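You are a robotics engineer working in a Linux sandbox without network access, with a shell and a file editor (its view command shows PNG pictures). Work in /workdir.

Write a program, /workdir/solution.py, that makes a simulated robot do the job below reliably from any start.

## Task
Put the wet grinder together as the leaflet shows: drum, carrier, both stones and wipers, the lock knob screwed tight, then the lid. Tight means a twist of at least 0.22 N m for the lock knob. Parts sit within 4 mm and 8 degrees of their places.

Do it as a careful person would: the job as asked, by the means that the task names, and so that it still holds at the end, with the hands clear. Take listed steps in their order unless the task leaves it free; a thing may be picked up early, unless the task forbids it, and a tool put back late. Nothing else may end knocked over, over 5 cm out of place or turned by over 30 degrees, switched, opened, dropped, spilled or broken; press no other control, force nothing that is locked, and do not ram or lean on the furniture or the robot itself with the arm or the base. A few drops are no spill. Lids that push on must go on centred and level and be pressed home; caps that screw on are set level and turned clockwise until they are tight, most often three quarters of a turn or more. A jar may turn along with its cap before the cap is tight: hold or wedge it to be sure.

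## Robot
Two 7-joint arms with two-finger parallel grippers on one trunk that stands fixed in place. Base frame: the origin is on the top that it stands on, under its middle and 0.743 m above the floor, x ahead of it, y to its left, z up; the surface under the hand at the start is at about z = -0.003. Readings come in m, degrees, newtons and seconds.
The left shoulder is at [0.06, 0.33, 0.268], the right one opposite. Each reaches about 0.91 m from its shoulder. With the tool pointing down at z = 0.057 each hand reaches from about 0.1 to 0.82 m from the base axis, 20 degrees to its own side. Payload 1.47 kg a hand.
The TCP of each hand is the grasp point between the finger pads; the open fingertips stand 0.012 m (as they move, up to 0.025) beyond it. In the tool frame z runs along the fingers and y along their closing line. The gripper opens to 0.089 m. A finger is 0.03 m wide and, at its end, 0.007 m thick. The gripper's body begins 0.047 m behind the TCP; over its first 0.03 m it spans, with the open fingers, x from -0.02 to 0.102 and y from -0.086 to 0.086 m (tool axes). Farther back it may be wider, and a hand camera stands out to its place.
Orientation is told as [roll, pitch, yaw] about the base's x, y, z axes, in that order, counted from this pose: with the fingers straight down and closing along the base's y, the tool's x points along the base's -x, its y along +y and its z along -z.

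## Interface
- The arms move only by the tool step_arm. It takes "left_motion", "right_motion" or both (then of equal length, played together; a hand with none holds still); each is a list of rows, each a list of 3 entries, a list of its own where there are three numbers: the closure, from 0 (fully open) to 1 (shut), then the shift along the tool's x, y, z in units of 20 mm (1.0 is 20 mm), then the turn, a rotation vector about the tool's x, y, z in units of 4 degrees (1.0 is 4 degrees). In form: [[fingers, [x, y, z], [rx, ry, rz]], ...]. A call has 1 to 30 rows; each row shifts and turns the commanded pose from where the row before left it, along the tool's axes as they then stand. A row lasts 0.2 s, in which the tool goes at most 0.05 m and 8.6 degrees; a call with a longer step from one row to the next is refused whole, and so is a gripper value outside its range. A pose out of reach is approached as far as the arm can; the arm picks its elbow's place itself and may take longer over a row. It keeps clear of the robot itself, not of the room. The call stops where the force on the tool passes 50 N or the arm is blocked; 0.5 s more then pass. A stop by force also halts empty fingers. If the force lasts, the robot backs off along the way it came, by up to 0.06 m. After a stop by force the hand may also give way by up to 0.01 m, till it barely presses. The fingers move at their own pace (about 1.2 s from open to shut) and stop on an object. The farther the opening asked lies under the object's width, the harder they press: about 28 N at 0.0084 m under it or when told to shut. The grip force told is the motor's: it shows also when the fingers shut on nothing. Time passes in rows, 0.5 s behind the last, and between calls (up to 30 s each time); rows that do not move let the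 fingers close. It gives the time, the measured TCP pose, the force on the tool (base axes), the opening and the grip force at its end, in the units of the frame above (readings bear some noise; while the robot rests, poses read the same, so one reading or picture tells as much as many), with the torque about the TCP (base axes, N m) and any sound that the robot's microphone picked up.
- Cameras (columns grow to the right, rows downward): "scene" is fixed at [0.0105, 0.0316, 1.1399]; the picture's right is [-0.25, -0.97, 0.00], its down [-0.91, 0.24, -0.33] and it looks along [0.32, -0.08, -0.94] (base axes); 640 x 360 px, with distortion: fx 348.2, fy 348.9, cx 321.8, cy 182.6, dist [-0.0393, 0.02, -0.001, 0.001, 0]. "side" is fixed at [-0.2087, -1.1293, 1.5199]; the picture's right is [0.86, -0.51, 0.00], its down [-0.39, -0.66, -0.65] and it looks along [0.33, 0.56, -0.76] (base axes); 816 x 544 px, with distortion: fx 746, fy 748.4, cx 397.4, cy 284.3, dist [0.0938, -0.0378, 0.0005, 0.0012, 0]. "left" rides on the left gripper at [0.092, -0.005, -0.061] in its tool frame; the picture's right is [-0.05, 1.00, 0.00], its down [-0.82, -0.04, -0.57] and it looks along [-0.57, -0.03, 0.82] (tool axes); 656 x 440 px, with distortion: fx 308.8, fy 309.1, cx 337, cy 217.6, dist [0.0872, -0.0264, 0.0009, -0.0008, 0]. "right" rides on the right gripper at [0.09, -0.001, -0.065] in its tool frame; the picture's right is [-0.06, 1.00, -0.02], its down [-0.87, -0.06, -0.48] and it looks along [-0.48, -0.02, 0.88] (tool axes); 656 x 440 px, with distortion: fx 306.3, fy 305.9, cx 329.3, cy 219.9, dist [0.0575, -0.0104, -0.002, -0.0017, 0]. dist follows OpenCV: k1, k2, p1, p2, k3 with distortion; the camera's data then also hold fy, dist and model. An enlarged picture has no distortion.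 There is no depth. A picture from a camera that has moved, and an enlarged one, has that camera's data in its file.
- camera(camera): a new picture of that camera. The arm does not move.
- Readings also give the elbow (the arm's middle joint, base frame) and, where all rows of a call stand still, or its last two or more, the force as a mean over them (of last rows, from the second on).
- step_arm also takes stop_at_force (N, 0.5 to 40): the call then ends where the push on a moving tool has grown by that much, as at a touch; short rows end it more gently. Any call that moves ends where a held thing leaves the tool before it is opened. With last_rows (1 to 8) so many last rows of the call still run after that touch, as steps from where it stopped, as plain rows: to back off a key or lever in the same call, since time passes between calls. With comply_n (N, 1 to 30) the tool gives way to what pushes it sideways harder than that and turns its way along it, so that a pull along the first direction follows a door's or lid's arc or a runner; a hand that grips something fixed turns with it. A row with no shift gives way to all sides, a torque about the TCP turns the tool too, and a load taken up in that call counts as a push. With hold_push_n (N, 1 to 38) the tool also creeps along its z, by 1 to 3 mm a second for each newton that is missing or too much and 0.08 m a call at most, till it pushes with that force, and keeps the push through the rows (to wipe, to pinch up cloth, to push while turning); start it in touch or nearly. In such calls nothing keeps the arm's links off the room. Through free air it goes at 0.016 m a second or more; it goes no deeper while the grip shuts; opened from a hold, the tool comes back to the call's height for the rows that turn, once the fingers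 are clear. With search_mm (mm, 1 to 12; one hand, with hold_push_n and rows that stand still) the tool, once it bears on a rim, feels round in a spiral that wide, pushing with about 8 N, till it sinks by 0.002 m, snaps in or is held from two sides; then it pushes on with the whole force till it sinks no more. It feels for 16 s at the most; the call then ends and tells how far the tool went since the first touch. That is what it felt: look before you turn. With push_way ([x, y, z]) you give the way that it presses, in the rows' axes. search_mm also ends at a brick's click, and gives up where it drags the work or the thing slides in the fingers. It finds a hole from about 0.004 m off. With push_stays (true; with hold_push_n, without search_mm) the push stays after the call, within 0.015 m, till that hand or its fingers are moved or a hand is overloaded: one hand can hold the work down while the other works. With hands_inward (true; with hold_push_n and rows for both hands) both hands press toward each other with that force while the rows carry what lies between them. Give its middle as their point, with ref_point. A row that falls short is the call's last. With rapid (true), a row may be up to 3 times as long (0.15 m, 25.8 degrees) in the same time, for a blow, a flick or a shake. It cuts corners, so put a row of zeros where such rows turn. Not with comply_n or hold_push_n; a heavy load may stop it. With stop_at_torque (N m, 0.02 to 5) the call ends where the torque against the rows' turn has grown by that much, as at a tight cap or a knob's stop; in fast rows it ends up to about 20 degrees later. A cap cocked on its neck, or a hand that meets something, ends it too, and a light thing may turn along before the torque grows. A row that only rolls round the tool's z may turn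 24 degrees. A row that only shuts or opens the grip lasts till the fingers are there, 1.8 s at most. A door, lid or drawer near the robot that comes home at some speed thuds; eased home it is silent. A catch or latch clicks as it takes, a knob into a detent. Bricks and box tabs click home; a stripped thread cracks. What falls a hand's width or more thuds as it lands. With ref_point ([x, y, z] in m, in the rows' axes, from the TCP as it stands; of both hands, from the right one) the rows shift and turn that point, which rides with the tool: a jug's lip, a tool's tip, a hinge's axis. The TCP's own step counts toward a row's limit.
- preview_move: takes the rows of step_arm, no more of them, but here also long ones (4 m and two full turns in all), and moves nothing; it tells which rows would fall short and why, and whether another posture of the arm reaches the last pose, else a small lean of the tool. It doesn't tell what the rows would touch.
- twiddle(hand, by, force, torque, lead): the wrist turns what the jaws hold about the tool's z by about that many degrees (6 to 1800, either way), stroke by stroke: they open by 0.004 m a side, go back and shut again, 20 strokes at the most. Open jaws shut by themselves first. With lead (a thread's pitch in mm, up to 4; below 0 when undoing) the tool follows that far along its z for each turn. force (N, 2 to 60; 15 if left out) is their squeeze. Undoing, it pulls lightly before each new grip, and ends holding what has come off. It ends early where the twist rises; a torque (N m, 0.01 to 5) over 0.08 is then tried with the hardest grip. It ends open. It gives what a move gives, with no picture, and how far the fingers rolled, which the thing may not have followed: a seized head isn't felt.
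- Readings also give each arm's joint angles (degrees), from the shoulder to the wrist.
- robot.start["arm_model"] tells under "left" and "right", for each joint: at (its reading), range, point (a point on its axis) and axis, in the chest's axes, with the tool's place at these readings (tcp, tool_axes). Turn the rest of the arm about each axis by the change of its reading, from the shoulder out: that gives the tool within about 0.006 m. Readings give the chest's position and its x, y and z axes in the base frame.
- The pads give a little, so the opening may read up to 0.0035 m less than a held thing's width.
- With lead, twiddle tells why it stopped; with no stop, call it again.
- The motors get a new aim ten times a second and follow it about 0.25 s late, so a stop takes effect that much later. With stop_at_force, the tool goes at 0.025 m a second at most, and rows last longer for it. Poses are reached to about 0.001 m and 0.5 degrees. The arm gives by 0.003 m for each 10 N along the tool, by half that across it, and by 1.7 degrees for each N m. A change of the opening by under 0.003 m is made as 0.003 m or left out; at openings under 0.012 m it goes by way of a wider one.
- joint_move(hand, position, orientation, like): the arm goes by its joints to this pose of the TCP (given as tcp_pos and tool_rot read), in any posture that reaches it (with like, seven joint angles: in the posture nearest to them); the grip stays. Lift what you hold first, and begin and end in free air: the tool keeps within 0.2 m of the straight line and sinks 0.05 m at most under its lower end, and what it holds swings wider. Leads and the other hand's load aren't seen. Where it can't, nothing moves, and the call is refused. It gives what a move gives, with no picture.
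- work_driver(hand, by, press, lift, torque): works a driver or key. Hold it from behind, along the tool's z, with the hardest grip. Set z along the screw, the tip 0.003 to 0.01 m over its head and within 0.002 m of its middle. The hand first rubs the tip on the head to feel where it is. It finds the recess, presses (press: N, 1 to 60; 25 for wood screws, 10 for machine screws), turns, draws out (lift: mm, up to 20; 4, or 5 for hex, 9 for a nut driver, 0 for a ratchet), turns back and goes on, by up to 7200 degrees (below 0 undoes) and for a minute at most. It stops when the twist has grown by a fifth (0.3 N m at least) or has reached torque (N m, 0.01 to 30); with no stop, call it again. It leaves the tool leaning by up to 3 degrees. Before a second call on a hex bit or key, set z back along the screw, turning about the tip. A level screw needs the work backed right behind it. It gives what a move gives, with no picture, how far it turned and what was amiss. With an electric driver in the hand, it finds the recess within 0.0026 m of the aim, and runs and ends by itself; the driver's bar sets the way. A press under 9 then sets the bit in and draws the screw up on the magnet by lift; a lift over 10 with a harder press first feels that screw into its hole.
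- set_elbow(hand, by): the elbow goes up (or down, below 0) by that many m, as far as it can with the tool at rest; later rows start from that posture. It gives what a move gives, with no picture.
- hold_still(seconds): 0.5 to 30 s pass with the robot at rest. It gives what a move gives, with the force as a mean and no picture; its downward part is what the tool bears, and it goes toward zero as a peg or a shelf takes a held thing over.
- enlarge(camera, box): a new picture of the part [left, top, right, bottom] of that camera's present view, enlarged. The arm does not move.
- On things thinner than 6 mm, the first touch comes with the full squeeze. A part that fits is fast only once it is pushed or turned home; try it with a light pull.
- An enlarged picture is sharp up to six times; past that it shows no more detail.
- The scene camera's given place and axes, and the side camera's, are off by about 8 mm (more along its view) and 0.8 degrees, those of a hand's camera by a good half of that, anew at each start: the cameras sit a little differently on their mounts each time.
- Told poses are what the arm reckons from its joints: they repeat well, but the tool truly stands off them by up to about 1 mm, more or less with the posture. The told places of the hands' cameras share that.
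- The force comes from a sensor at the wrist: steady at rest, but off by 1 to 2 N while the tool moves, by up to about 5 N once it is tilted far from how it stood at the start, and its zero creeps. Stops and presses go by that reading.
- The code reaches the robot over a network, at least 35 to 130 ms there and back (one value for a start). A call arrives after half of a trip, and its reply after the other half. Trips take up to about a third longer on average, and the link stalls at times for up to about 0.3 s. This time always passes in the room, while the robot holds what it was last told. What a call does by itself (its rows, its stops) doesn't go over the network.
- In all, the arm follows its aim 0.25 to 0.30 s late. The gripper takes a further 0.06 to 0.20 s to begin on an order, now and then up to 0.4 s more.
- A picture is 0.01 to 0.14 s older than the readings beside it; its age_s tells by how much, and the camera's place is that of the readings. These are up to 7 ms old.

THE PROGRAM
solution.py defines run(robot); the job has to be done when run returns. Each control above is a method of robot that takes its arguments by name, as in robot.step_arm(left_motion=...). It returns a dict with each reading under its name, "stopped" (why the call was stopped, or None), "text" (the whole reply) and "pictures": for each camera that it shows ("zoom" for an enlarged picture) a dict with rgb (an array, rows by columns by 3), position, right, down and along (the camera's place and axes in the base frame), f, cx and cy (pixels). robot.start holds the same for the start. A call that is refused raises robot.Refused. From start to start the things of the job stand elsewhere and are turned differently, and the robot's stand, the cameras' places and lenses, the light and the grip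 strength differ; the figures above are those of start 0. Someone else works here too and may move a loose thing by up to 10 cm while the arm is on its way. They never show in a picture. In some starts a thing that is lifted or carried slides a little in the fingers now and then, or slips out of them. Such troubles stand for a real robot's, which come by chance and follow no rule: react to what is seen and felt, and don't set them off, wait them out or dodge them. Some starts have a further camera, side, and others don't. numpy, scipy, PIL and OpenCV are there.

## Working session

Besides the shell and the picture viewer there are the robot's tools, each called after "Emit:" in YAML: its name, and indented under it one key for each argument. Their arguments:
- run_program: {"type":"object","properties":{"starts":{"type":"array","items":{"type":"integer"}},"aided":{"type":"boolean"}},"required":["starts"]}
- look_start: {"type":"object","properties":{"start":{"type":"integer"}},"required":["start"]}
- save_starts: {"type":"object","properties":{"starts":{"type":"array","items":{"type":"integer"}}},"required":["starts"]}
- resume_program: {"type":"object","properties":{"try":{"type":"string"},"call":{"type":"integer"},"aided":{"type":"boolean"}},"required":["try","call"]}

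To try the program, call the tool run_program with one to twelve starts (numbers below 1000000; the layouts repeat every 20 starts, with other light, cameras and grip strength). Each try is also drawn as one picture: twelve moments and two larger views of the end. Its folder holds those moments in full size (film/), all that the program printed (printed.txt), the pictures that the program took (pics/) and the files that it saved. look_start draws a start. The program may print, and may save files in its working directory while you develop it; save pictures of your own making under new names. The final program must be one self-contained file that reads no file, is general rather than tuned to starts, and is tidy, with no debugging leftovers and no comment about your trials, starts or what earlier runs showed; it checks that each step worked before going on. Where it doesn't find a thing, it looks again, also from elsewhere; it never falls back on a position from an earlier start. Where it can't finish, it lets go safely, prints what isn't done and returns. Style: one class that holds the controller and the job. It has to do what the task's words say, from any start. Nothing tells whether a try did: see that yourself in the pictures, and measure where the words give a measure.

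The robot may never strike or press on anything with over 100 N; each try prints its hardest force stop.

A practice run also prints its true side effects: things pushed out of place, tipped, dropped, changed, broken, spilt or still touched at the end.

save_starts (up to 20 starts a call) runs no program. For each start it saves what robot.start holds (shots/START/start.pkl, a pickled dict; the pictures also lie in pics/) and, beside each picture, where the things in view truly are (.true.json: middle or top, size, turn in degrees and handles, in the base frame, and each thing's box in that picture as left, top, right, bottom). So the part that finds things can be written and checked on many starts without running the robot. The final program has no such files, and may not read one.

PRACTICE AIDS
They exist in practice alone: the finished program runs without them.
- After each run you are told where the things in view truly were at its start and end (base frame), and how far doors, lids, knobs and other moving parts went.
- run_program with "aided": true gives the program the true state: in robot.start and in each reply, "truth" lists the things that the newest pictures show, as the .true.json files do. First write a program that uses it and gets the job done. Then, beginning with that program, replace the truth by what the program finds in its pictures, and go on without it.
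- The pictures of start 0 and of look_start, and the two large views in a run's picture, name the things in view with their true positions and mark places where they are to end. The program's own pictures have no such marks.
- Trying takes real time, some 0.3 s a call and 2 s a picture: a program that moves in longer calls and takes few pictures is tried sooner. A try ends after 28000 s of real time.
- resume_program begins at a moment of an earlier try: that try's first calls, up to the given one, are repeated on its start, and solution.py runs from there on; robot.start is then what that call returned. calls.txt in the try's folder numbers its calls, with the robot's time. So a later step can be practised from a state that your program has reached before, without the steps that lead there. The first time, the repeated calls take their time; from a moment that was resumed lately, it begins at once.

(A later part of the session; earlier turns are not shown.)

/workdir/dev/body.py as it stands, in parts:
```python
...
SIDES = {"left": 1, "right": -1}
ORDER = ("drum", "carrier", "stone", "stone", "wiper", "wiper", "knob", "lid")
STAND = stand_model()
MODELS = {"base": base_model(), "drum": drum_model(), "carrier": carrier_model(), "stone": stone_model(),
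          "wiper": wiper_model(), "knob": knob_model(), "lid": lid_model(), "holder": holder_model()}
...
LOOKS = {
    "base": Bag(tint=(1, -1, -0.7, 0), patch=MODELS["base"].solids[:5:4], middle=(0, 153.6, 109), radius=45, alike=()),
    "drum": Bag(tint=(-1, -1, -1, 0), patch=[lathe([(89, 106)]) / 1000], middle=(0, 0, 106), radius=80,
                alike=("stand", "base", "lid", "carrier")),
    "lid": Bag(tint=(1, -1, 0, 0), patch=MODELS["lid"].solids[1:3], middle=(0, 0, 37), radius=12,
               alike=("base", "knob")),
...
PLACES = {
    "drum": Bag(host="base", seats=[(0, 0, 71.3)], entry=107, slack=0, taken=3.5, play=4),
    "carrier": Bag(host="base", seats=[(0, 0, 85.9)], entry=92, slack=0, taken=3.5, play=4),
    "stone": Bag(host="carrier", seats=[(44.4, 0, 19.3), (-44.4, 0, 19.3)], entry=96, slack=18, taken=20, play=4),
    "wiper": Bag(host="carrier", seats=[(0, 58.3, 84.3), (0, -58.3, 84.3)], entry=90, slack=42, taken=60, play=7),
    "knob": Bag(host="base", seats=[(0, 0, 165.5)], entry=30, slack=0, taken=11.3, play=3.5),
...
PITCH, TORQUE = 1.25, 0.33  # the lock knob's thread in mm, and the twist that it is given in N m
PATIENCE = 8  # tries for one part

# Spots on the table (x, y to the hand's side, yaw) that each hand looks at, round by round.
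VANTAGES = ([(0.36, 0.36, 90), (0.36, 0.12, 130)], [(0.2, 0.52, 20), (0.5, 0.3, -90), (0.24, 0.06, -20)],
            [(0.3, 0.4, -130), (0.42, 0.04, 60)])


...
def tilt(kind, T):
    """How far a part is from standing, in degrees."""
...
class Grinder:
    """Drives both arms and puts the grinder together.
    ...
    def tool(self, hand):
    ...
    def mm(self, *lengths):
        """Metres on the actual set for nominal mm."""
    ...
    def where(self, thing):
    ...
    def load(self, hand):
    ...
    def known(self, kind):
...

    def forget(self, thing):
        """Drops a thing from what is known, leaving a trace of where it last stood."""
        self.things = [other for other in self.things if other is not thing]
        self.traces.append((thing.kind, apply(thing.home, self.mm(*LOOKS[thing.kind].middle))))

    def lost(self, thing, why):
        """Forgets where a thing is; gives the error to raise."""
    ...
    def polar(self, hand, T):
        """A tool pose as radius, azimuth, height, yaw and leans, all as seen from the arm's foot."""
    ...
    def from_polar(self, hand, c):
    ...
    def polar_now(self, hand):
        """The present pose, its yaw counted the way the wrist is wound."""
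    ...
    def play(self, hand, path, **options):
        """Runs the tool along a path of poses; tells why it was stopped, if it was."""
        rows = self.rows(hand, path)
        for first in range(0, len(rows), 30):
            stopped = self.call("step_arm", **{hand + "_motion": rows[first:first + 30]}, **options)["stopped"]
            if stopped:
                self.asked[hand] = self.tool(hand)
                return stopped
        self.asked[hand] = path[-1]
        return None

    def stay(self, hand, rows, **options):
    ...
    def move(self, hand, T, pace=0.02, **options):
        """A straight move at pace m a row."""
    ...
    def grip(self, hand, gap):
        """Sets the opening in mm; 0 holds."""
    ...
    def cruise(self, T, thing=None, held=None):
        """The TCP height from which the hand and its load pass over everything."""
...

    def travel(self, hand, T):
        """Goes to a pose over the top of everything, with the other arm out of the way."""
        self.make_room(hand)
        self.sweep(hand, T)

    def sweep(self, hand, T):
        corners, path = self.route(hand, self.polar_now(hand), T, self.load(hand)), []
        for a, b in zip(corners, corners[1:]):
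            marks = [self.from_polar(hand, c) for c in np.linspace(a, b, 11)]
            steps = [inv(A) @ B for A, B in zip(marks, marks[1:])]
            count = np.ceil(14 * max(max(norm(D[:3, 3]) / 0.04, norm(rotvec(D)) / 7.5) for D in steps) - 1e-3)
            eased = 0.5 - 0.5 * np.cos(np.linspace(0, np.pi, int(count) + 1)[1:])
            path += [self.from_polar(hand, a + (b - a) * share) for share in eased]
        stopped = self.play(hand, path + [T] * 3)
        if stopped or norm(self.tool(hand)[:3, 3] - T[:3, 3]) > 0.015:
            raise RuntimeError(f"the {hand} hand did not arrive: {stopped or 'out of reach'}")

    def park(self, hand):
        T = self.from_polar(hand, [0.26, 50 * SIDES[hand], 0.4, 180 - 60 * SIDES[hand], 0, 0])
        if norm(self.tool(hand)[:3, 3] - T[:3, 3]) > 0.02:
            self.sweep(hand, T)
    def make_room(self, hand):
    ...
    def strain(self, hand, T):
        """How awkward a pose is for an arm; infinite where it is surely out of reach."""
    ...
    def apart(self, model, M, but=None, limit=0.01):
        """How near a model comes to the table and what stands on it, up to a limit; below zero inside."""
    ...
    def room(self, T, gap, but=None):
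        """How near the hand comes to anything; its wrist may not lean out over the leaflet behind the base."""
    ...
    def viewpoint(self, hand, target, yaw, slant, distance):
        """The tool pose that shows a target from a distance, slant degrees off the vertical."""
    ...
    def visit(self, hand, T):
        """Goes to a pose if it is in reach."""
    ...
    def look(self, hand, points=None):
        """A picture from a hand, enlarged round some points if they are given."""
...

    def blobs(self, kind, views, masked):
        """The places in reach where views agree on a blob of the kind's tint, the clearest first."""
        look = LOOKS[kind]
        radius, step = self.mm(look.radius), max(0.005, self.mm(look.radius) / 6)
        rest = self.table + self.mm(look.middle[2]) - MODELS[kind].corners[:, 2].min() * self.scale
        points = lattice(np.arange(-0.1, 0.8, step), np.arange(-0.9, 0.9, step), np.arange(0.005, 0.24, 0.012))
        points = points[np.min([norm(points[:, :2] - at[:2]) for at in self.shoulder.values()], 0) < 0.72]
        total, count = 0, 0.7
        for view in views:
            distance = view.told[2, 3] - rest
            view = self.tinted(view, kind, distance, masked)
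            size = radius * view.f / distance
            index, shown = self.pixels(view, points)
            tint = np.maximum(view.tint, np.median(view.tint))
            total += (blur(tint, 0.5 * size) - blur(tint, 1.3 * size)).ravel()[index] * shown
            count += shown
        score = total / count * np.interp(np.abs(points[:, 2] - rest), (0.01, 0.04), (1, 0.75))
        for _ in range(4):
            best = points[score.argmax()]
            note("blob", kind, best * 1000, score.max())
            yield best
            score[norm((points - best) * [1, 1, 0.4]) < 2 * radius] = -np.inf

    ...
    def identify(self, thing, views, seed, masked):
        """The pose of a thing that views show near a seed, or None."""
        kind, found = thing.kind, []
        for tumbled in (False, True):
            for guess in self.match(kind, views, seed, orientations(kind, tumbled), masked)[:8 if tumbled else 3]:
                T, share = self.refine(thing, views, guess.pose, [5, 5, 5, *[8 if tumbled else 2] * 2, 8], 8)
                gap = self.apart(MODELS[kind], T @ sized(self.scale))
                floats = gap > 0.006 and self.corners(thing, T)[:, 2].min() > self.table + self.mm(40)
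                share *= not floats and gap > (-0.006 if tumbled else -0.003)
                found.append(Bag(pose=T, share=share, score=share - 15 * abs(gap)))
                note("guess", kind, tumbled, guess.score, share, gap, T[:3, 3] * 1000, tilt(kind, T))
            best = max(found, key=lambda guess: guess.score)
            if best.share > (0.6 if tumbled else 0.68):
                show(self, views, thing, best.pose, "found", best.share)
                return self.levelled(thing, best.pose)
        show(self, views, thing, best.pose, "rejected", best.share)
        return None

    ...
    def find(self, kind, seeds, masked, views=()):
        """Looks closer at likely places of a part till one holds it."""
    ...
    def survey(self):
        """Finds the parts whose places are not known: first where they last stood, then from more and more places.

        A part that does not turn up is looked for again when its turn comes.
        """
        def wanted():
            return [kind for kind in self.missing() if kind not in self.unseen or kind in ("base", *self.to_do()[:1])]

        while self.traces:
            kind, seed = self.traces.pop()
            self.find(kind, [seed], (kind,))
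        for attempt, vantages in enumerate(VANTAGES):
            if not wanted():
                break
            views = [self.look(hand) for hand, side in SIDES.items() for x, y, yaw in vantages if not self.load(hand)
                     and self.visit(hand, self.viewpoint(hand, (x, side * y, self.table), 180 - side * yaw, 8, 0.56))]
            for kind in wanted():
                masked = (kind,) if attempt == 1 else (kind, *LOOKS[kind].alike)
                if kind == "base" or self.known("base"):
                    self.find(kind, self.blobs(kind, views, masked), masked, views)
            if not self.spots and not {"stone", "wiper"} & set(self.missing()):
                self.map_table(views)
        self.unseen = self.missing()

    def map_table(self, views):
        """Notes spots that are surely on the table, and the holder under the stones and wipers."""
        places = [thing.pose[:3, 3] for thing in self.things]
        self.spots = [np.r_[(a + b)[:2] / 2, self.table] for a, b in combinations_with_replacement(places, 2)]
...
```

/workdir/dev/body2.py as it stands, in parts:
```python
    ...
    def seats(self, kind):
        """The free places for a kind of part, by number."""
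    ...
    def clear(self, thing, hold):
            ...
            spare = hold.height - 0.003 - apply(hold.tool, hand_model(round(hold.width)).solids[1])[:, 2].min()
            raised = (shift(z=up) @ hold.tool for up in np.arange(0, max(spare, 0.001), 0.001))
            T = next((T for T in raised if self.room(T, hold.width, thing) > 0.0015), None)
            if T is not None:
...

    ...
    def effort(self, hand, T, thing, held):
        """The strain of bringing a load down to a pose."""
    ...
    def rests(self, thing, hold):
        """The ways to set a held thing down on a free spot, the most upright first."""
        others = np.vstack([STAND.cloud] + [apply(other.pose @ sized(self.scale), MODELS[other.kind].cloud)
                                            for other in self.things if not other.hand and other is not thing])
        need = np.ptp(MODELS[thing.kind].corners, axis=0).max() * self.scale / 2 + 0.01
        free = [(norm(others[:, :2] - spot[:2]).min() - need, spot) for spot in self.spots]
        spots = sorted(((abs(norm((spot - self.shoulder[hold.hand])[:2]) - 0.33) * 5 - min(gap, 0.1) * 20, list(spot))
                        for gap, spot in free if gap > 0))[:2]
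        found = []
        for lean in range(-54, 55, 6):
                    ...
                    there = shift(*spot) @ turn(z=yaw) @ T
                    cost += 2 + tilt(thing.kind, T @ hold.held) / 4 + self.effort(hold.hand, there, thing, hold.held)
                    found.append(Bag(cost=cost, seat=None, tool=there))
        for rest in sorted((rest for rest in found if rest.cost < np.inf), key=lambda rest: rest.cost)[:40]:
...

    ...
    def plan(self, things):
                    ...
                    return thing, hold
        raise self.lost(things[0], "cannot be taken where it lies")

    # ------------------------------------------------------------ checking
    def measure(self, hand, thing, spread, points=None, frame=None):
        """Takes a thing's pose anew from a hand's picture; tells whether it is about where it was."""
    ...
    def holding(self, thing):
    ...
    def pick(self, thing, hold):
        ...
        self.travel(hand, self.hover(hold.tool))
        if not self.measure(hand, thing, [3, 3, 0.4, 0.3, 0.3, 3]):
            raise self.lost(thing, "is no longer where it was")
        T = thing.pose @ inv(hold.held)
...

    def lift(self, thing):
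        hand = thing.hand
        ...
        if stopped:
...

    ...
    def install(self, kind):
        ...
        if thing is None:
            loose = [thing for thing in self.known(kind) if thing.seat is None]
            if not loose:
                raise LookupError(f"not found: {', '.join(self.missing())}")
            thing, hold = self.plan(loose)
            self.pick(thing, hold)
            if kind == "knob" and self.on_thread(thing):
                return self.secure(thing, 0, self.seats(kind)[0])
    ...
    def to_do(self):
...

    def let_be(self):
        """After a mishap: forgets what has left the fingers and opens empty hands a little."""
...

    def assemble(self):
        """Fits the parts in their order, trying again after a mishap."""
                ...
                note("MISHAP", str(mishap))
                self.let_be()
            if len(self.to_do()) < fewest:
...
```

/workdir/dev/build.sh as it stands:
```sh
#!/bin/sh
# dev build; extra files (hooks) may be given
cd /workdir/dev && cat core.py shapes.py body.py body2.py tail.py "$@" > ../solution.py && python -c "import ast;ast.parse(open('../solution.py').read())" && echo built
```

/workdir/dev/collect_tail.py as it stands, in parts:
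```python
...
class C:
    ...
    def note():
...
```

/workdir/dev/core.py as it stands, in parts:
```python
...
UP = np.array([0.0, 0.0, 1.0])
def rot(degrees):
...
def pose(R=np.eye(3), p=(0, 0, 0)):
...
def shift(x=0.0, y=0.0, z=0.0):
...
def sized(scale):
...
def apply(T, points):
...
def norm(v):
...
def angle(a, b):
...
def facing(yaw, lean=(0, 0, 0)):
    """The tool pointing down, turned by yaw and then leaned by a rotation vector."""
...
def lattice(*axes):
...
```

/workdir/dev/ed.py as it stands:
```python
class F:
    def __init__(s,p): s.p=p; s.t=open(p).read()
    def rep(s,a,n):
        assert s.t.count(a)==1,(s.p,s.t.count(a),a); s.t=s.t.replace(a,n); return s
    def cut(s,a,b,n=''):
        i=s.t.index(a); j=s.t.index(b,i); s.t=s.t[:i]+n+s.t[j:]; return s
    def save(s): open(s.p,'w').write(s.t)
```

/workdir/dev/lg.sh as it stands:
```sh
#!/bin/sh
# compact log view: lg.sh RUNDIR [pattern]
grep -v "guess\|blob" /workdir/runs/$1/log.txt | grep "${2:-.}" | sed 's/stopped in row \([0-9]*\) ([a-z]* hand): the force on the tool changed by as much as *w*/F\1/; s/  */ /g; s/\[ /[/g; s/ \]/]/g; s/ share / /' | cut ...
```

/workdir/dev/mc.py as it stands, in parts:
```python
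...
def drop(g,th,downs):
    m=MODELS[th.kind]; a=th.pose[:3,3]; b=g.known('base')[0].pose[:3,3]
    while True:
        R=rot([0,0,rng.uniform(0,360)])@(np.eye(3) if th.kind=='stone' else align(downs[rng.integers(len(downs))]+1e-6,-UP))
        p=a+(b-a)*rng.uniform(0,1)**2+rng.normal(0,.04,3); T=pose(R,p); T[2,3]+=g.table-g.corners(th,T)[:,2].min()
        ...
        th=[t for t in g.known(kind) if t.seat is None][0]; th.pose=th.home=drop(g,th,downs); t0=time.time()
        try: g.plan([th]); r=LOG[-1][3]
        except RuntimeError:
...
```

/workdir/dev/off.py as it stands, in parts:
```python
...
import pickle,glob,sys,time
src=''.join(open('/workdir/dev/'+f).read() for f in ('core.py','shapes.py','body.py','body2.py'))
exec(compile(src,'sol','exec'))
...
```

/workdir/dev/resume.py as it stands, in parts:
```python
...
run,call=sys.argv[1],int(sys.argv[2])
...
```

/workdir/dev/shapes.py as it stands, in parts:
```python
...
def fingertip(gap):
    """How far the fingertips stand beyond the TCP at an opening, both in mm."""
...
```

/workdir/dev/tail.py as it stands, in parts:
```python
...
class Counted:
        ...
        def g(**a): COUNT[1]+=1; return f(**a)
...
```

View /workdir/dev/m.png

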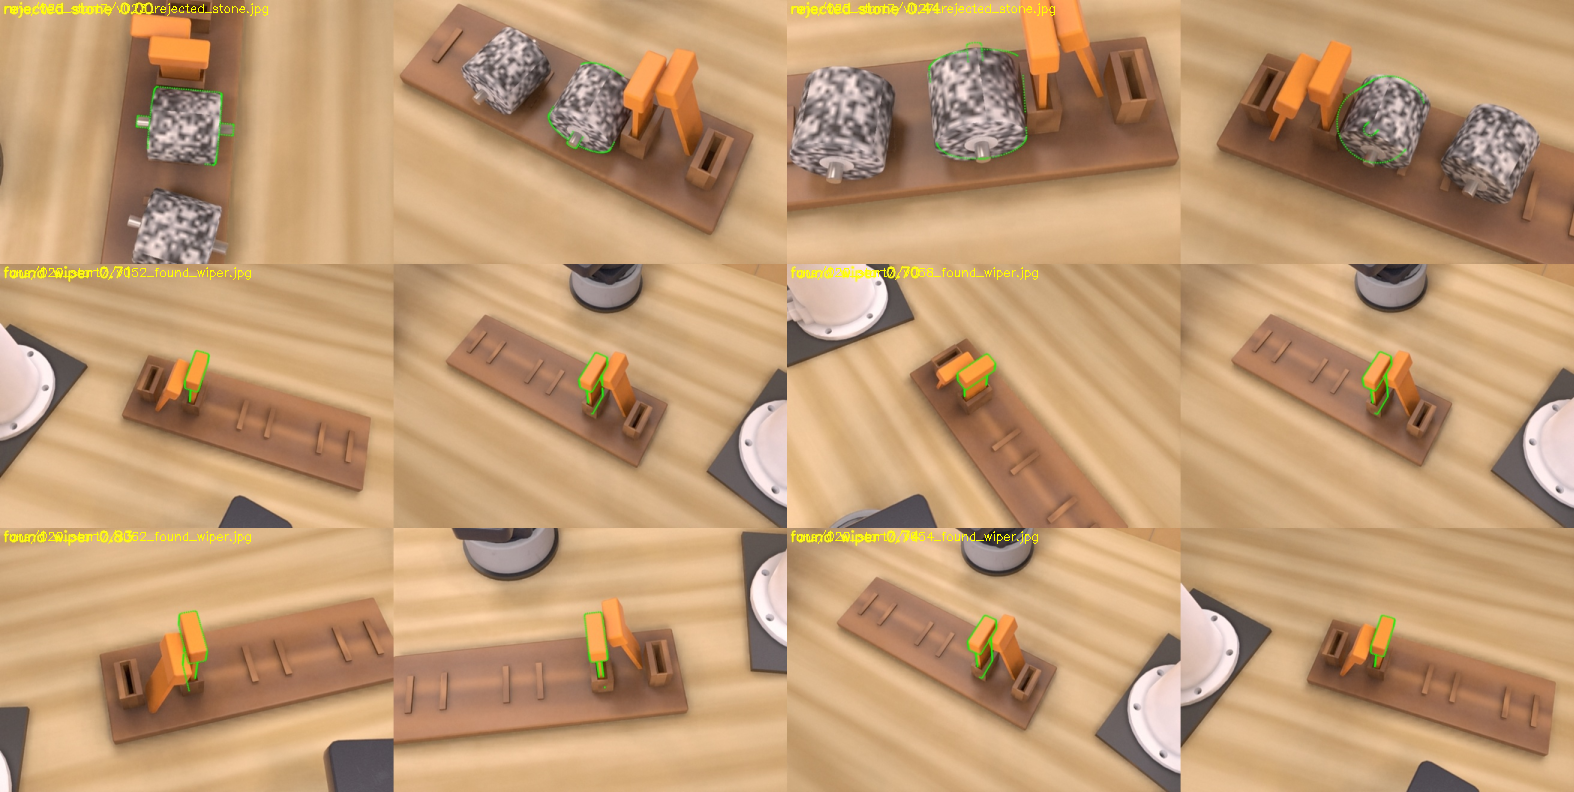

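View /workdir/dev/m2.png

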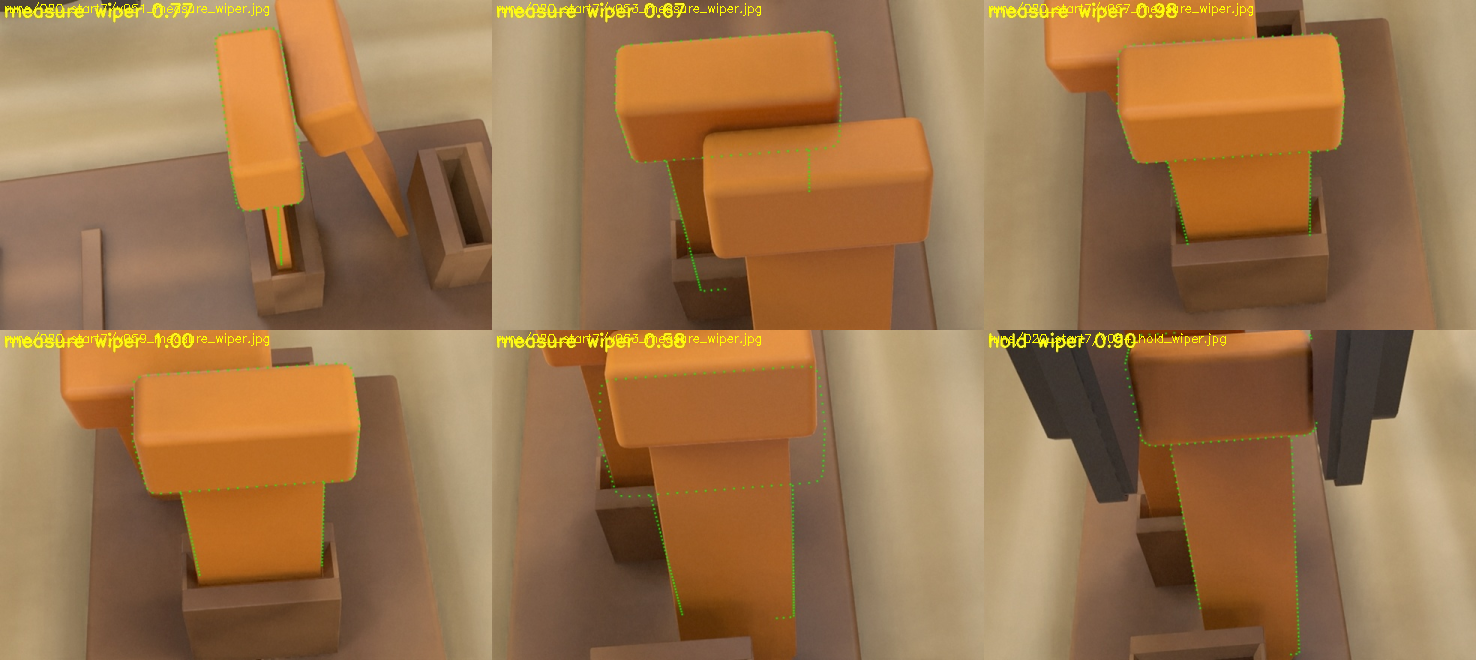

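```bash
cd /workdir/dev && ./lg.sh 020_start7 . 130 | sed -n '/v083/,$p' | grep -v "lifted\|== install" | head -32; echo; grep "guess drum" ../runs/020_start2/log.txt | sort -k7 -n | awk '$5>0.5' | sed 's/  */ /g' | head -5; ./lg.sh 020_start2 "rejected\|STOP\|lifted" 100 | head -12; ./lg.sh 020_start0 DEVDROP; python mont.py m.png 2 0.8 ../start0/pics/000_side.png ../start0/pics/000_scene.png
```

```text
[798] v083 found wiper 0.85 [558.8 -62.55 3.25 85.84 55.58]
[802] plan wiper right puts 16.0551 37.3261 53.3261 [0.57 28.03 0.03 270.41 31.42 10.05]
[806] v084 measure wiper 0.88 [0.21 -0.22 -0.62 -0.26 -0.12 0.2]
[812] grip 38.3 37.3261 24.3 [0.4, -0.6, 0.3]
[813] v085 hold wiper 0.85 [-0.54 -0.34 1.85 -0.4 -0. 0.41]
[817] v086 hold wiper 0.81 [-1.89 -0.29 2.79 -0.18 2.09 0.]
[818] v087 measure carrier 0.94 [4.86 -1.34 0.77 -0.48 -3.64 -0.3]
[820] lowered wiper 0.019 F28[0.4 0.76 62.81] [0.7, -0.8, 3.2] [0.21, 0.04, -0.08]
[825] v088 measure wiper 0.00 [0. 0. 0. 0. 0. -0.]
[825] MISHAP the wiper did not go home
[832] v089 found wiper 0.68 [426.06 -249.95 180.58 10.38 88.9]
[832] MISHAP the wiper cannot be taken where it lies
[838] v090 found wiper 0.90 [426.13 -250.65 180.08 3.8 88.36]
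[840] plan knob right puts 0.1381 33.6271 49.6271 [0.47 -45.78 0.03 91.85 0. -0.]
[845] v091 measure knob 1.00 [0.5 0.41 -0.04 0.01 -0.01 0.52]
[849] grip 33.2 33.6271 24.7 [0.6, -0.2, 1.1]
[850] v092 hold knob 1.00 [-0.19 -0.43 -0.06 -0.26 -0.24 -0.46]
[854] SOUND thud
[856] DEVDROP knob 0.1732 [388.7 -664.4 251.4]
[856] MISHAP dev drop of the knob
[864] v093 rejected knob 0.10 [354.13 -656.01 9.79 93.62 109.61]
[890] v094 rejected knob 0.54 [734.86 -459.78 54.62 120.53 -55.63]
[896] v095 rejected knob 0.00 [712.72 -477.05 59.29 0.26 32.25]
[924] v096 rejected knob 0.30 [541.05 -171.13 10.35 94.99 -46.97]
[930] v097 rejected knob 0.19 [535.02 -167.61 13.87 108.39 -9.88]
[938] v098 rejected knob 0.52 [552.06 -205.16 128.26 157.56 -87.46]
[946] v099 rejected knob 0.00 [560.52 -179.54 12.53 96.03 97.8]
[975] v100 rejected knob 0.00 [587.4 -415.08 200.72 0.98 17.04]
[982] v101 rejected knob 0.00 [646.21 -474.71 179.71 1.71 31.58]
[988] v102 rejected knob 0.43 [733.64 -459.03 54.52 98.88 -50.34]
[989] real 2239.2657 cpu 425.5389

[205] guess drum False 12.6341 0.0 -0.0406 [-24.68 -11.85 -4.24] 3.8883
[205] guess drum True 12.6657 0.0 -0.0336 [-36.08 19.69 17.02] 17.041
[205] guess drum True 12.5599 0.0 -0.0326 [-14.64 -38.16 14.27] 13.1307
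[205] guess drum True 13.2611 0.0 -0.0316 [-28.36 -81.26 53.9 ] 48.966
[205] guess drum True 13.6735 0.0 -0.0216 [-11. 59.34 42.45] 36.6592
[73] v001 rejected lid 0.13 [258.03 -401.81 44.35 158.28 31.86]
[130] lifted 21.6 [0.1, 0.3, -9.8] None
[132] STOP stopped in row 26 (left hand): the held thing left the tool; the commanded 
[140] v012 rejected drum 0.14 [527.76 176.48 122.24 83.16 46.35]
[163] v013 rejected drum 0.15 [331.23 223.68 81.41 71.69 -23.45]
[170] v014 rejected drum 0.05 [355.51 846.26 65.22 47.67 3.53]
[178] v015 rejected drum 0.08 [587.32 -809.27 69.02 49.25 12.46]
[205] v016 rejected drum 0.00 [11.08 79.42 153.43 135.64 -34.2]
[214] v017 rejected drum 0.28 [341.54 -19.24 37.28 22.22 -2.87]
[223] v018 rejected drum 0.00 [294.86 -228.26 165.21 151.04 -116.39]
[229] v019 rejected drum 0.00 [424.7 -374.14 143.21 141.72 -162.61]
[255] v020 rejected drum 0.07 [486.74 -802.42 -3.36 1.12 0.81]
[156] DEVDROP carrier 0.4903 [327.3 -268.7 289.3]
[235] DEVDROP stone 0.1701 [304.6 142.1 230.2]
```

View /workdir/dev/m.png

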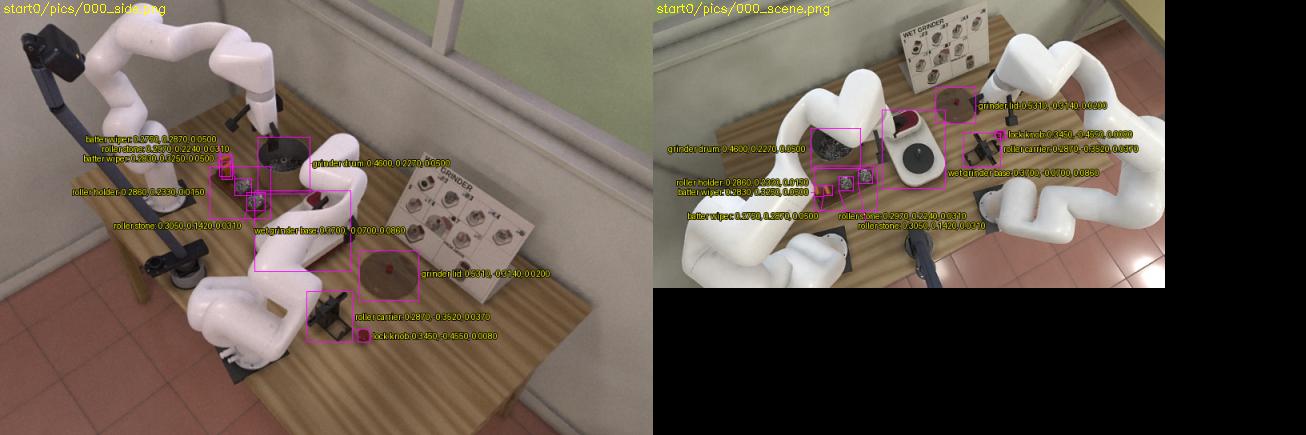

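```bash
cd /workdir/dev
cat > hook_exp.py <<'EOF'
_sw=Grinder.sweep
def sweep(self,h,T):
    a=self.polar_now(h)
    try: _sw(self,h,T)
    except RuntimeError:
        note('FROM',a,'TO',self.polar(h,T),'AT',self.polar_now(h)); print(self.now['text'][:900]); raise LookupError('x')
Grinder.sweep=sweep
def lift(*a): raise SystemError
Grinder.lift=lift
EOF
python resume.py 020_start1 190 hook_exp.py
```

```text
built
```

Emit:
resume_program:
  try: "020_start1"
  call: 190

```text
start 1: the program ran to its end; ended at 449 s after 12 calls; force stops 0; side effects: none; picture: runs/021_start1/film.png
truly, at the start (base frame, m): wet grinder base middle [0.439, 0.082, 0.088], turned -91.0 degrees; grinder drum middle [0.487, 0.317, 0.048], turned -107.0 degrees; roller carrier middle [0.279, -0.202, 0.034], turned -85.0 degrees; roller stone middle [0.209, 0.309, 0.027], turned 178.0 degrees; roller stone middle [0.207, 0.219, 0.027], turned 178.0 degrees; batter wiper middle [0.213, 0.434, 0.048], turned -92.0 degrees; batter wiper middle [0.212, 0.381, 0.048], turned 88.0 degrees; grinder lid middle [0.484, -0.262, 0.015], turned -104.0 degrees; lock knob middle [0.261, -0.321, 0.002], turned -104.0 degrees; wet grinder leaflet middle [0.724, -0.292, 0.131], turned -90.0 degrees; roller holder middle [0.21, 0.321, 0.01], turned -92.0 degrees
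truly, at the end (base frame, m): wet grinder base middle [0.439, 0.082, 0.088], turned -91.0 degrees; grinder drum middle [0.376, 0.082, 0.127], turned -82.0 degrees; roller carrier middle [0.276, -0.132, 0.034], turned -85.0 degrees; roller stone middle [0.209, 0.309, 0.027], turned 178.0 degrees; roller stone middle [0.207, 0.219, 0.027], turned 178.0 degrees; batter wiper middle [0.213, 0.434, 0.048], turned -92.0 degrees; batter wiper middle [0.212, 0.381, 0.048], turned 88.0 degrees; grinder lid middle [0.484, -0.262, 0.015], turned -104.0 degrees; lock knob middle [0.261, -0.321, 0.002], turned -104.0 degrees; roller holder middle [0.21, 0.321, 0.01], turned -92.0 degrees
time: 440.0
left_tcp_pos: [0.2747, -0.1326, 0.2067]
left_tool_rot: [-0.3, -0.1, 5.4]
left_contact_force: [-0.1, 0.5, -0.7]
left_moment: [-0.08, -0.01, 0.0]
left_finger_gap: 0.0422
left_gripper_force: 0.1
left_joint angles: [175.4, -46.2, -90.0, 106.9, -47.6, 78.1, -76.8]
left_elbow: [0.2751, 0.2948, 0.4709]
left hand out of reach, approached as far as the arm can: row 9 (row 9: joint 1 at its end (1 is at the shoulder); short by 0.016 m and 0.0 degrees)
right_tcp_pos: [0.2265, -0.5292, 0.3996]
right_tool_rot: [0.0, 0.2, -170.1]
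right_contact_force: [-0.1, -0.2, 0.1]
right_moment: [0.03, -0.02, 0.01]
right_finger_gap: 0.0888
right_gripper_force: 0.1
right_joint angles: [41.6, -68.9, -33.4, 117.7, -37.0, 121.3, -3.1]
right_elbow: [-0.1131, -0.523, 0.414]
left joints allow a turn about the tool's z of: [100.0, -250.0]
chest position: [-0.0001, -0.0, 0.2681]
chest axes: [[1.0, 0.0, 0.0], [0.
Giving up: x
Not fitted: carrier, stone, stone, wiper, wiper, knob, lid
```

```bash
cd /workdir/dev && ./lg.sh 021_start1 . 190 | head
```

```text
[191] == install carrier try 1 cpu 0
[195] plan carrier left puts 0.1828 26.2382 42.2382 [0.51 -65.06 0.09 70.33 -0. 0.]
[198] FROM [0.26 50.03 0.4 119.87 -0.22 -0.01] TO [0.51 -65.06 0.15 70.33 -0. 0.] AT [0.51 -65.09 0.21 70.49 -0.01 -0.32]
[200] real 19.8395 cpu 1.2149
```

```bash
cd /workdir/dev && cat > hook_exp.py <<'EOF'
def setup(g):
    h='left'
    def J(t): note(t,g.polar_now(h)[:4],g.now[h+'_joint angles'],g.now[h+'_elbow'])
    def go(T):
        try: g.sweep(h,T)
        except RuntimeError as e: note(str(e))
    far=g.from_polar(h,[0.51,-65.06,0.15,70.33,0,0])
    J('park'); go(far); J('far'); g.call('set_elbow',hand=h,by=0.3); J('up'); go(far); J('far'); g.park(h); J('park'); go(far); J('far')
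    g.park(h); J('park'); g.call('set_elbow',hand=h,by=0.3); J('up'); go(far); J('far')
    for c in ([.2,0,.3,180,0,0],[.5,30,.3,300,0,0],[.35,-60,.3,40,0,0],[.5,0,.3,180,0,0],[.3,0,.3,180,0,0]): go(g.from_polar(h,c)); J('c')
    raise SystemError
EOF
python resume.py 020_start1 190 hook_exp.py
```

```text
built
```

Emit:
resume_program:
  try: "020_start1"
  call: 190

```text
start 1: the program ran to its end; ended at 515 s after 26 calls; force stops 0; side effects: none; picture: runs/022_start1/film.png
truly, at the start (base frame, m): wet grinder base middle [0.439, 0.082, 0.088], turned -91.0 degrees; grinder drum middle [0.487, 0.317, 0.048], turned -107.0 degrees; roller carrier middle [0.279, -0.202, 0.034], turned -85.0 degrees; roller stone middle [0.209, 0.309, 0.027], turned 178.0 degrees; roller stone middle [0.207, 0.219, 0.027], turned 178.0 degrees; batter wiper middle [0.213, 0.434, 0.048], turned -92.0 degrees; batter wiper middle [0.212, 0.381, 0.048], turned 88.0 degrees; grinder lid middle [0.484, -0.262, 0.015], turned -104.0 degrees; lock knob middle [0.261, -0.321, 0.002], turned -104.0 degrees; wet grinder leaflet middle [0.724, -0.292, 0.131], turned -90.0 degrees; roller holder middle [0.21, 0.321, 0.01], turned -92.0 degrees
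truly, at the end (base frame, m): wet grinder base middle [0.439, 0.082, 0.088], turned -91.0 degrees; grinder drum middle [0.376, 0.082, 0.127], turned -82.0 degrees; roller carrier middle [0.276, -0.132, 0.034], turned -85.0 degrees; roller stone middle [0.209, 0.309, 0.027], turned 178.0 degrees; roller stone middle [0.207, 0.219, 0.027], turned 178.0 degrees; batter wiper middle [0.213, 0.434, 0.048], turned -92.0 degrees; batter wiper middle [0.212, 0.381, 0.048], turned 88.0 degrees; grinder lid middle [0.484, -0.262, 0.015], turned -104.0 degrees; lock knob middle [0.261, -0.321, 0.002], turned -104.0 degrees; roller holder middle [0.21, 0.321, 0.01], turned -92.0 degrees
EXC Traceback (most recent call last):
  File "solution.py", line 1480, in run
    try: setup(g); g.run()
         ~~~~~^^^
  File "solution.py", line 1494, in setup
    raise SystemError
SystemError
```

```bash
cd /workdir/dev && ./lg.sh 022_start1 . 190 | head -20; python -c "
import pickle;d=pickle.load(open('../shots/0/start.pkl','rb'));m=d['arm_model']['left'];print(m['range'],m['axis'][:3])"
```

```text
[191] park [0.26 50.03 0.4 119.87] [39.8, -67.7, -33.6, 117.8, -36.3, 120.1, -4.8] [-0.117, 0.515, 0.42]
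[193] the left hand did not arrive: out of reach
[193] far [0.51 -64.07 0.23 70.87] [174.3, -46.8, -86.6, 103.8, -47.0, 83.2, -76.5] [0.276, 0.2989, 0.4709]
[194] up [0.51 -64.08 0.23 70.88] [174.3, -46.8, -86.5, 103.8, -47.0, 83.2, -76.5] [0.276, 0.2989, 0.4709]
[195] the left hand did not arrive: out of reach
[195] far [0.51 -64.07 0.23 70.87] [174.3, -46.8, -86.5, 103.8, -47.0, 83.2, -76.5] [0.276, 0.2989, 0.4709]
[197] park [0.26 50.22 0.4 119.78] [39.4, -67.5, -33.4, 117.8, -36.2, 120.1, -4.9] [-0.118, 0.514, 0.4209]
[199] the left hand did not arrive: out of reach
[199] far [0.51 -64.22 0.24 70.72] [174.3, -48.4, -85.3, 104.0, -48.7, 84.1, -75.6] [0.28, 0.2991, 0.4659]
[201] park [0.26 50.47 0.4 119.73] [39.7, -67.9, -33.3, 117.7, -36.2, 120.6, -4.5] [-0.1179, 0.5152, 0.419]
[202] up [0.26 50.52 0.4 119.58] [-32.2, -40.9, -10.6, 122.3, -6.8, 98.1, -51.1] [-0.0749, 0.257, 0.523]
[204] far [0.51 -64.58 0.15 70.58] [-3.4, 59.7, 90.5, 109.7, -61.0, 80.7, -70.0] [0.3148, 0.2929, 0.416]
[206] c [0.2 0.11 0.3 179.79] [-117.5, 73.9, 150.6, 144.6, -29.5, 104.9, 45.2] [-0.0409, 0.58, 0.393]
[208] c [0.5 29.99 0.3 300.01] [-99.3, 13.4, 76.6, 99.9, -13.3, 77.1, 129.9] [0.0981, 0.417, 0.55]
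[211] c [0.35 -59.89 0.3 40.09] [-34.5, 61.5, 127.7, 125.3, -45.2, 99.4, -95.2] [0.2829, 0.433, 0.4359]
[213] c [0.5 0.05 0.3 179.95] [-72.9, 33.9, 93.6, 98.5, -34.1, 84.7, 24.7] [0.157, 0.4679, 0.5129]
[214] c [0.3 0.08 0.3 179.92] [-113.9, 55.9, 137.7, 134.0, -34.1, 92.8, 37.1] [0.003, 0.5459, 0.4642]
[214] EXC Traceback (most recent call last):
 File "solution.py", line 1480, in run
 try: setup(g); g.run()
[[-175.0, 175.0], [-116.0, 118.0], [-175.0, 175.0], [-3.0, 181.0], [-175.0, 175.0], [-95.0, 178.0], [-175.0, 175.0]] [[0.0, 0.0, -1.0], [0.6617, 0.7498, 0.0], [0.2285, -0.2017, -0.9524]]
```

```bash
cd /workdir/dev && cp body.py body_v3.py && cp body2.py body2_v3.py && python - <<'EOF'
from ed import F
f=F('body.py')
f.rep('PATIENCE = 8','PATIENCE = 12')
f.rep('''# Spots on the table (x, y to the hand's side, yaw) that each hand looks at, round by round.
VANTAGES = ([(0.36, 0.36, 90), (0.36, 0.12, 130)], [(0.2, 0.52, 20), (0.5, 0.3, -90), (0.24, 0.06, -20)],
            [(0.3, 0.4, -130), (0.42, 0.04, 60)])
''','''# Spots on the table (x, y to the hand's side, yaw, slant) that each hand looks at, round by round.
VANTAGES = ([(0.36, 0.36, 90, 8), (0.36, 0.12, 130, 8)],
            [(0.2, 0.52, 20, 8), (0.5, 0.3, -90, 8), (0.24, 0.06, -20, 8)],
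            [(0.3, 0.4, -130, 8), (0.42, 0.04, 60, 8)],
            [(0.15, 0.85, 0, 20), (0.48, 0.75, 0, 20), (0.64, 0.42, 0, 20), (0.58, 0.08, 0, 20), (0.1, 0, 0, 8)])
''')
f.cut('''    def travel(self, hand, T):''','''        corners, path = self.route''','''    def travel(self, hand, T):
        """Goes to a pose over the top of everything, with the other arm out of the way."""
        self.make_room(hand)
        if not self.sweep(hand, T):
            self.unwind(hand)
            if not self.sweep(hand, T):
                raise RuntimeError(f"the {hand} hand does not reach")

    def unwind(self, hand):
        """Rises and takes the arm's plainest posture, away from the ends of its joints."""
        T = self.tool(hand)
        self.sweep(hand, shift(z=max(0, self.cruise(T, self.load(hand)) + 0.07 - T[2, 3])) @ T)
        _, azimuth, _, yaw, _, _ = self.polar_now(hand)
        self.call("joint_move", hand=hand, position=self.now[hand + "_tcp_pos"], orientation=self.now[hand + "_tool_rot"],
                  like=[-SIDES[hand] * azimuth, 0, 0, 90, 0, 90, SIDES[hand] * (yaw - 180)])
        self.asked[hand] = self.tool(hand)

    def sweep(self, hand, T):
        """Follows the route to a pose; tells whether the tool got there."""
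''')
f.rep('''        if stopped or norm(self.tool(hand)[:3, 3] - T[:3, 3]) > 0.015:
            raise RuntimeError(f"the {hand} hand did not arrive: {stopped or 'out of reach'}")
''','''        if stopped:
            raise RuntimeError(stopped)
        return norm(self.tool(hand)[:3, 3] - T[:3, 3]) < 0.005
''')
f.rep('''    def blobs(self, kind, views, masked):
        """The places in reach where views agree on a blob of the kind's tint, the clearest first."""
''','''    def blobs(self, kind, views, masked, reach):
        """The places within a reach where views agree on a blob of the kind's tint, the clearest first."""
''').rep('''        points = lattice(np.arange(-0.1, 0.8, step), np.arange(-0.9, 0.9, step), np.arange(0.005, 0.24, 0.012))
        points = points[np.min([norm(points[:, :2] - at[:2]) for at in self.shoulder.values()], 0) < 0.72]
''','''        points = lattice(np.arange(-0.1, 0.85, step), np.arange(-1.1, 1.1, step), np.arange(0.005, 0.24, 0.012))
        away = np.min([norm(points[:, :2] - at[:2]) for at in self.shoulder.values()], 0)
        points = points[away < np.where(points[:, 2] < 0.04, reach, 0.72)]
''').rep('''        for _ in range(4):
            best = points[score.argmax()]''','''        while True:
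            best = points[score.argmax()]''')
f.rep('''                gap = self.apart(MODELS[kind], T @ sized(self.scale))
''','''                threaded = any(norm((T - goal)[:2, 3]) < 0.008 and T[2, 3] - goal[2, 3] < self.mm(PLACES[kind].entry)
                               for goal in self.seats(kind).values())
                gap = 0 if threaded else self.apart(MODELS[kind], T @ sized(self.scale))
''')
f.cut('''        while self.traces:''','''            if not self.spots''','''        while self.traces:
            kind, seed = self.traces.pop()
            self.find(kind, [seed], (kind,))
        for kind in set(wanted()) & set(self.to_do()[:1]):
            self.find(kind, [apply(goal, self.mm(*LOOKS[kind].middle)) for goal in self.seats(kind).values()], (kind,))
        for attempt, vantages in enumerate(VANTAGES):
            if not wanted():
                break
            views = []
            for (hand, side), (x, y, yaw, slant) in product(SIDES.items(), vantages):
                T = self.viewpoint(hand, (x, side * y, self.table), 180 - side * yaw, slant, 0.56)
                if not self.load(hand) and self.visit(hand, T):
                    views.append(self.look(hand))
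            for kind in wanted():
                masked = (kind,) if attempt == 1 else (kind, *LOOKS[kind].alike)
                seeds = islice(self.blobs(kind, views, masked, 0.88 if attempt > 1 else 0.72), 4 + attempt)
                if kind == "base" or self.known("base"):
                    self.find(kind, seeds, masked, views)
''')
f.rep('''        """Finds the parts whose places are not known: first where they last stood, then from more and more places.

        A part that does not turn up is looked for again when its turn comes.''','''        """Finds the parts that are missing: where they last stood, where they belong, then from more and more places.

        A part that does not turn up is looked for again when its turn comes.''')
f.rep('''    def forget(self, thing):''','''    def loose(self):
        return [thing for thing in self.things if thing.kind in ORDER and thing.seat is None]

    def clutter(self, but):
        """Points all over what stands on the table, seen from above."""
        clouds = [apply(thing.pose @ sized(self.scale), MODELS[thing.kind].cloud)
                  for thing in self.things if not thing.hand and thing is not but]
        return np.vstack([STAND.cloud, *clouds])[:, :2]

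    def forget(self, thing):''')
f.save()
f=F('body2.py')
f.rep('''            raised = (shift(z=up) @ hold.tool for up in np.arange(0, max(spare, 0.001), 0.001))
''','''            onward = hold.tool[:2, 0] * hold.tool[2, 0]
            raised = (shift(*onward * min(6 * up, 0.018), up) @ hold.tool for up in np.arange(0, max(spare, 0.001), 0.001))
''')
f.rep('''        """The ways to set a held thing down on a free spot, the most upright first."""
        others = np.vstack([STAND.cloud] + [apply(other.pose @ sized(self.scale), MODELS[other.kind].cloud)
                                            for other in self.things if not other.hand and other is not thing])
        need = np.ptp(MODELS[thing.kind].corners, axis=0).max() * self.scale / 2 + 0.01
        free = [(norm(others[:, :2] - spot[:2]).min() - need, spot) for spot in self.spots]
        spots = sorted(((abs(norm((spot - self.shoulder[hold.hand])[:2]) - 0.33) * 5 - min(gap, 0.1) * 20, list(spot))
                        for gap, spot in free if gap > 0))[:2]
''','''        """The ways to set a held thing down on a free spot: best upright, but a wiper flat with its head to the arm."""
        clutter, shoulder = self.clutter(thing), self.shoulder[hold.hand]
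        need = np.ptp(MODELS[thing.kind].corners, axis=0).max() * self.scale / 2 + 0.01
        free = [(norm(clutter - spot[:2]).min() - need, spot) for spot in self.spots]
        spots = sorted((abs(norm((spot - shoulder)[:2]) - 0.33) * 5 - min(gap, 0.1) * 20, list(spot))
                       for gap, spot in free if gap > 0)[:2]
''').rep('''                    cost += 2 + tilt(thing.kind, T @ hold.held) / 4 + self.effort(hold.hand, there, thing, hold.held)
''','''                    if thing.kind == "wiper":
                        cost += angle((there @ hold.held)[:3, 2], (shoulder - spot) * [1, 1, 0]) / 10
                    else:
                        cost += tilt(thing.kind, there @ hold.held) / 4
                    cost += self.effort(hold.hand, there, thing, hold.held)
''')
f.rep('''        raise self.lost(things[0], "cannot be taken where it lies")
''','''        return things[self.tries % len(things)], None
''')
f.rep('''        if not self.measure(hand, thing, [3, 3, 0.4, 0.3, 0.3, 3]):
''','''        standing = tilt(thing.kind, thing.pose) < 1
        if not self.measure(hand, thing, [3, 3, 0.4, 0.3, 0.3, 3] if standing else [3, 3, 1, 2, 2, 3]):
''')
f.rep('''    def lift(self, thing):''','''    def drag(self, thing):
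        """Draws a thing that no hand can take into the open, with the shut fingers on top of it."""
        corners, clutter = self.corners(thing), self.clutter(thing)
        top = corners[corners[:, 2] > corners[:, 2].max() - 0.0015].mean(0)
        ways = [rot([0, 0, yaw])[:, 0] for yaw in range(0, 360, 15)]
        way = max(ways, key=lambda way: sum(norm(clutter - (top + way * far)[:2]).min() for far in (0.01, 0.03, 0.05)))
        options = []
        for hand, yaw, lean, aside in product(SIDES, range(0, 360, 30), (0, 15, 30), (0, 0.01)):
            T = pose(facing(yaw, lean * np.cross(UP, way)), top + way * aside) @ shift(z=-fingertip(0) / 1000)
            if abs(way @ T[:3, 1]) * aside < 0.003:
                options.append(Bag(cost=self.strain(hand, T) + lean / 15 + aside * 100, hand=hand, tool=T))
        for option in sorted((option for option in options if option.cost < np.inf), key=lambda option: option.cost):
            hand, T = option.hand, option.tool
            steps = [shift(*way * far + UP * up) @ T for far in (0, 0.02, 0.04) for up in (0, 0.03, 0.06)]
            if all(self.room(step, 0, thing) > 0.002 for step in steps) and self.visit(hand, shift(z=0.2) @ T):
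                self.grip(hand, 0)
                self.move(hand, shift(z=0.03) @ T)
                self.move(hand, shift(z=-0.004) @ T, 0.002, stop_at_force=2)
                self.move(hand, shift(*way * 0.04) @ self.tool(hand), 0.003, hold_push_n=4, push_way=list(-T[2, :3]))
                note("dragged", way, self.polar(hand, T), self.now[hand + "_contact_force"])
                self.move(hand, shift(z=0.06) @ self.tool(hand))
                break
        raise self.lost(thing, "could not be taken where it lay")

    def lift(self, thing):''')
f.rep('''            loose = [thing for thing in self.known(kind) if thing.seat is None]
''','''            loose = [thing for thing in self.loose() if thing.kind == kind]
''').rep('''            self.pick(thing, hold)
''','''            if hold is None:
                return self.drag(thing)
            self.pick(thing, hold)
''')
f.cut('''    def let_be(self):''','''    def assemble(self):''','''    def take_stock(self):
        """After a mishap: opens empty hands a little and, unless a part is still held, forgets all loose ones."""
        for hand in SIDES:
            if self.closure[hand] == 1:
                self.stay(hand, 8)
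                if self.load(hand) and not self.holding(self.load(hand)):
                    self.forget(self.load(hand))
                if not self.load(hand):
                    self.grip(hand, self.gap(hand) + 12)
        if not any(self.load(hand) for hand in SIDES):
            for thing in self.loose():
                self.forget(thing)

''').rep('self.let_be()','self.take_stock()')
f.save()
EOF
sed -i "s/try: g.plan(\[th\]); r=LOG\[-1\]\[3\]/try:\n            if g.plan([th])[1] is None: raise RuntimeError\n            r=LOG[-1][3]/" mc.py
export OMP_NUM_THREADS=1 OPENBLAS_NUM_THREADS=1; (timeout 400 python mc.py knob 40 > mc1.txt 2>&1 &  timeout 400 python mc.py wiper 50 > mc2.txt 2>&1; wait); cat mc1.txt | tail -8; tail -6 mc2.txt; python resume.py 020_start1 526
```

```text
 [ 0.59 -0.24 -0.77]
 [ 0.59  0.24 -0.77]
 [ 0.87 -0.5   0.  ]
 [ 0.87  0.5  -0.  ]]
014_start112 [ 423.47 -248.85    8.74] tilt 90 near -0 knob stand 200 106 1s
014_start112 [184.59 -21.81  -3.63] tilt 40 near -0 knob stand 88 242 3s
014_start114 [350.01 -56.51  10.06] tilt 90 near -0 knob stand 200 136 1s
knob {'puts': 5, 'FAIL': 3, 'rests': 32}
 [-0.   -0.    1.  ]
 [ 0.    1.   -0.07]
 [ 1.    0.   -0.07]]
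017_start138 [291.81 254.64  12.36] tilt 86 near -1 wiper stand 155 34 0s
017_start138 [325.32 236.56  12.36] tilt 86 near -1 wiper stand 105 32 0s
wiper {'puts': 28, 'FAIL': 2, 'rests': 20}
built
```

Emit:
resume_program:
  try: "020_start1"
  call: 526

```text
start 1: the program ran to its end; ended at 1430 s after 170 calls; force stops 0; side effects: wg wiper1 is still touched; picture: runs/023_start1/film.png
truly, at the start (base frame, m): wet grinder base middle [0.439, 0.082, 0.088], turned -91.0 degrees; grinder drum middle [0.487, 0.317, 0.048], turned -107.0 degrees; roller carrier middle [0.279, -0.202, 0.034], turned -85.0 degrees; roller stone middle [0.209, 0.309, 0.027], turned 178.0 degrees; roller stone middle [0.207, 0.219, 0.027], turned 178.0 degrees; batter wiper middle [0.213, 0.434, 0.048], turned -92.0 degrees; batter wiper middle [0.212, 0.381, 0.048], turned 88.0 degrees; grinder lid middle [0.484, -0.262, 0.015], turned -104.0 degrees; lock knob middle [0.261, -0.321, 0.002], turned -104.0 degrees; wet grinder leaflet middle [0.724, -0.292, 0.131], turned -90.0 degrees; roller holder middle [0.21, 0.321, 0.01], turned -92.0 degrees
truly, at the end (base frame, m): wet grinder base middle [0.439, 0.082, 0.088], turned -91.0 degrees; grinder drum middle [0.376, 0.083, 0.127], turned -86.0 degrees; roller carrier middle [0.378, 0.083, 0.128], turned -95.0 degrees; roller stone middle [0.383, 0.133, 0.107], turned 85.0 degrees; roller stone middle [0.071, -0.017, 0.015], turned -93.0 degrees; batter wiper middle [0.187, 0.334, 0.008], turned -39.0 degrees; batter wiper middle [0.314, 0.089, 0.13], turned 85.0 degrees; grinder lid middle [0.484, -0.262, 0.015], turned -104.0 degrees; lock knob middle [0.261, -0.321, 0.002], turned -104.0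 degrees; roller holder middle [0.206, 0.321, 0.01], turned -92.0 degrees
Trying again: the wiper is no longer where it was
Trying again: it found no way there; nothing moved
Trying again: it found no way there; nothing moved
Trying again: it found no way there; nothing moved
Trying again: it found no way there; nothing moved
Trying again: it found no way there; nothing moved
Trying again: it found no way there; nothing moved
Trying again: it found no way there; nothing moved
Trying again: it found no way there; nothing moved
Trying again: it found no way there; nothing moved
Trying again: it found no way there; nothing moved
Trying again: it found no way there; nothing moved
Trying again: it found no way there; nothing moved
The left hand is not put away: it found no way there; nothing moved
Not fitted: wiper, knob, lid
```

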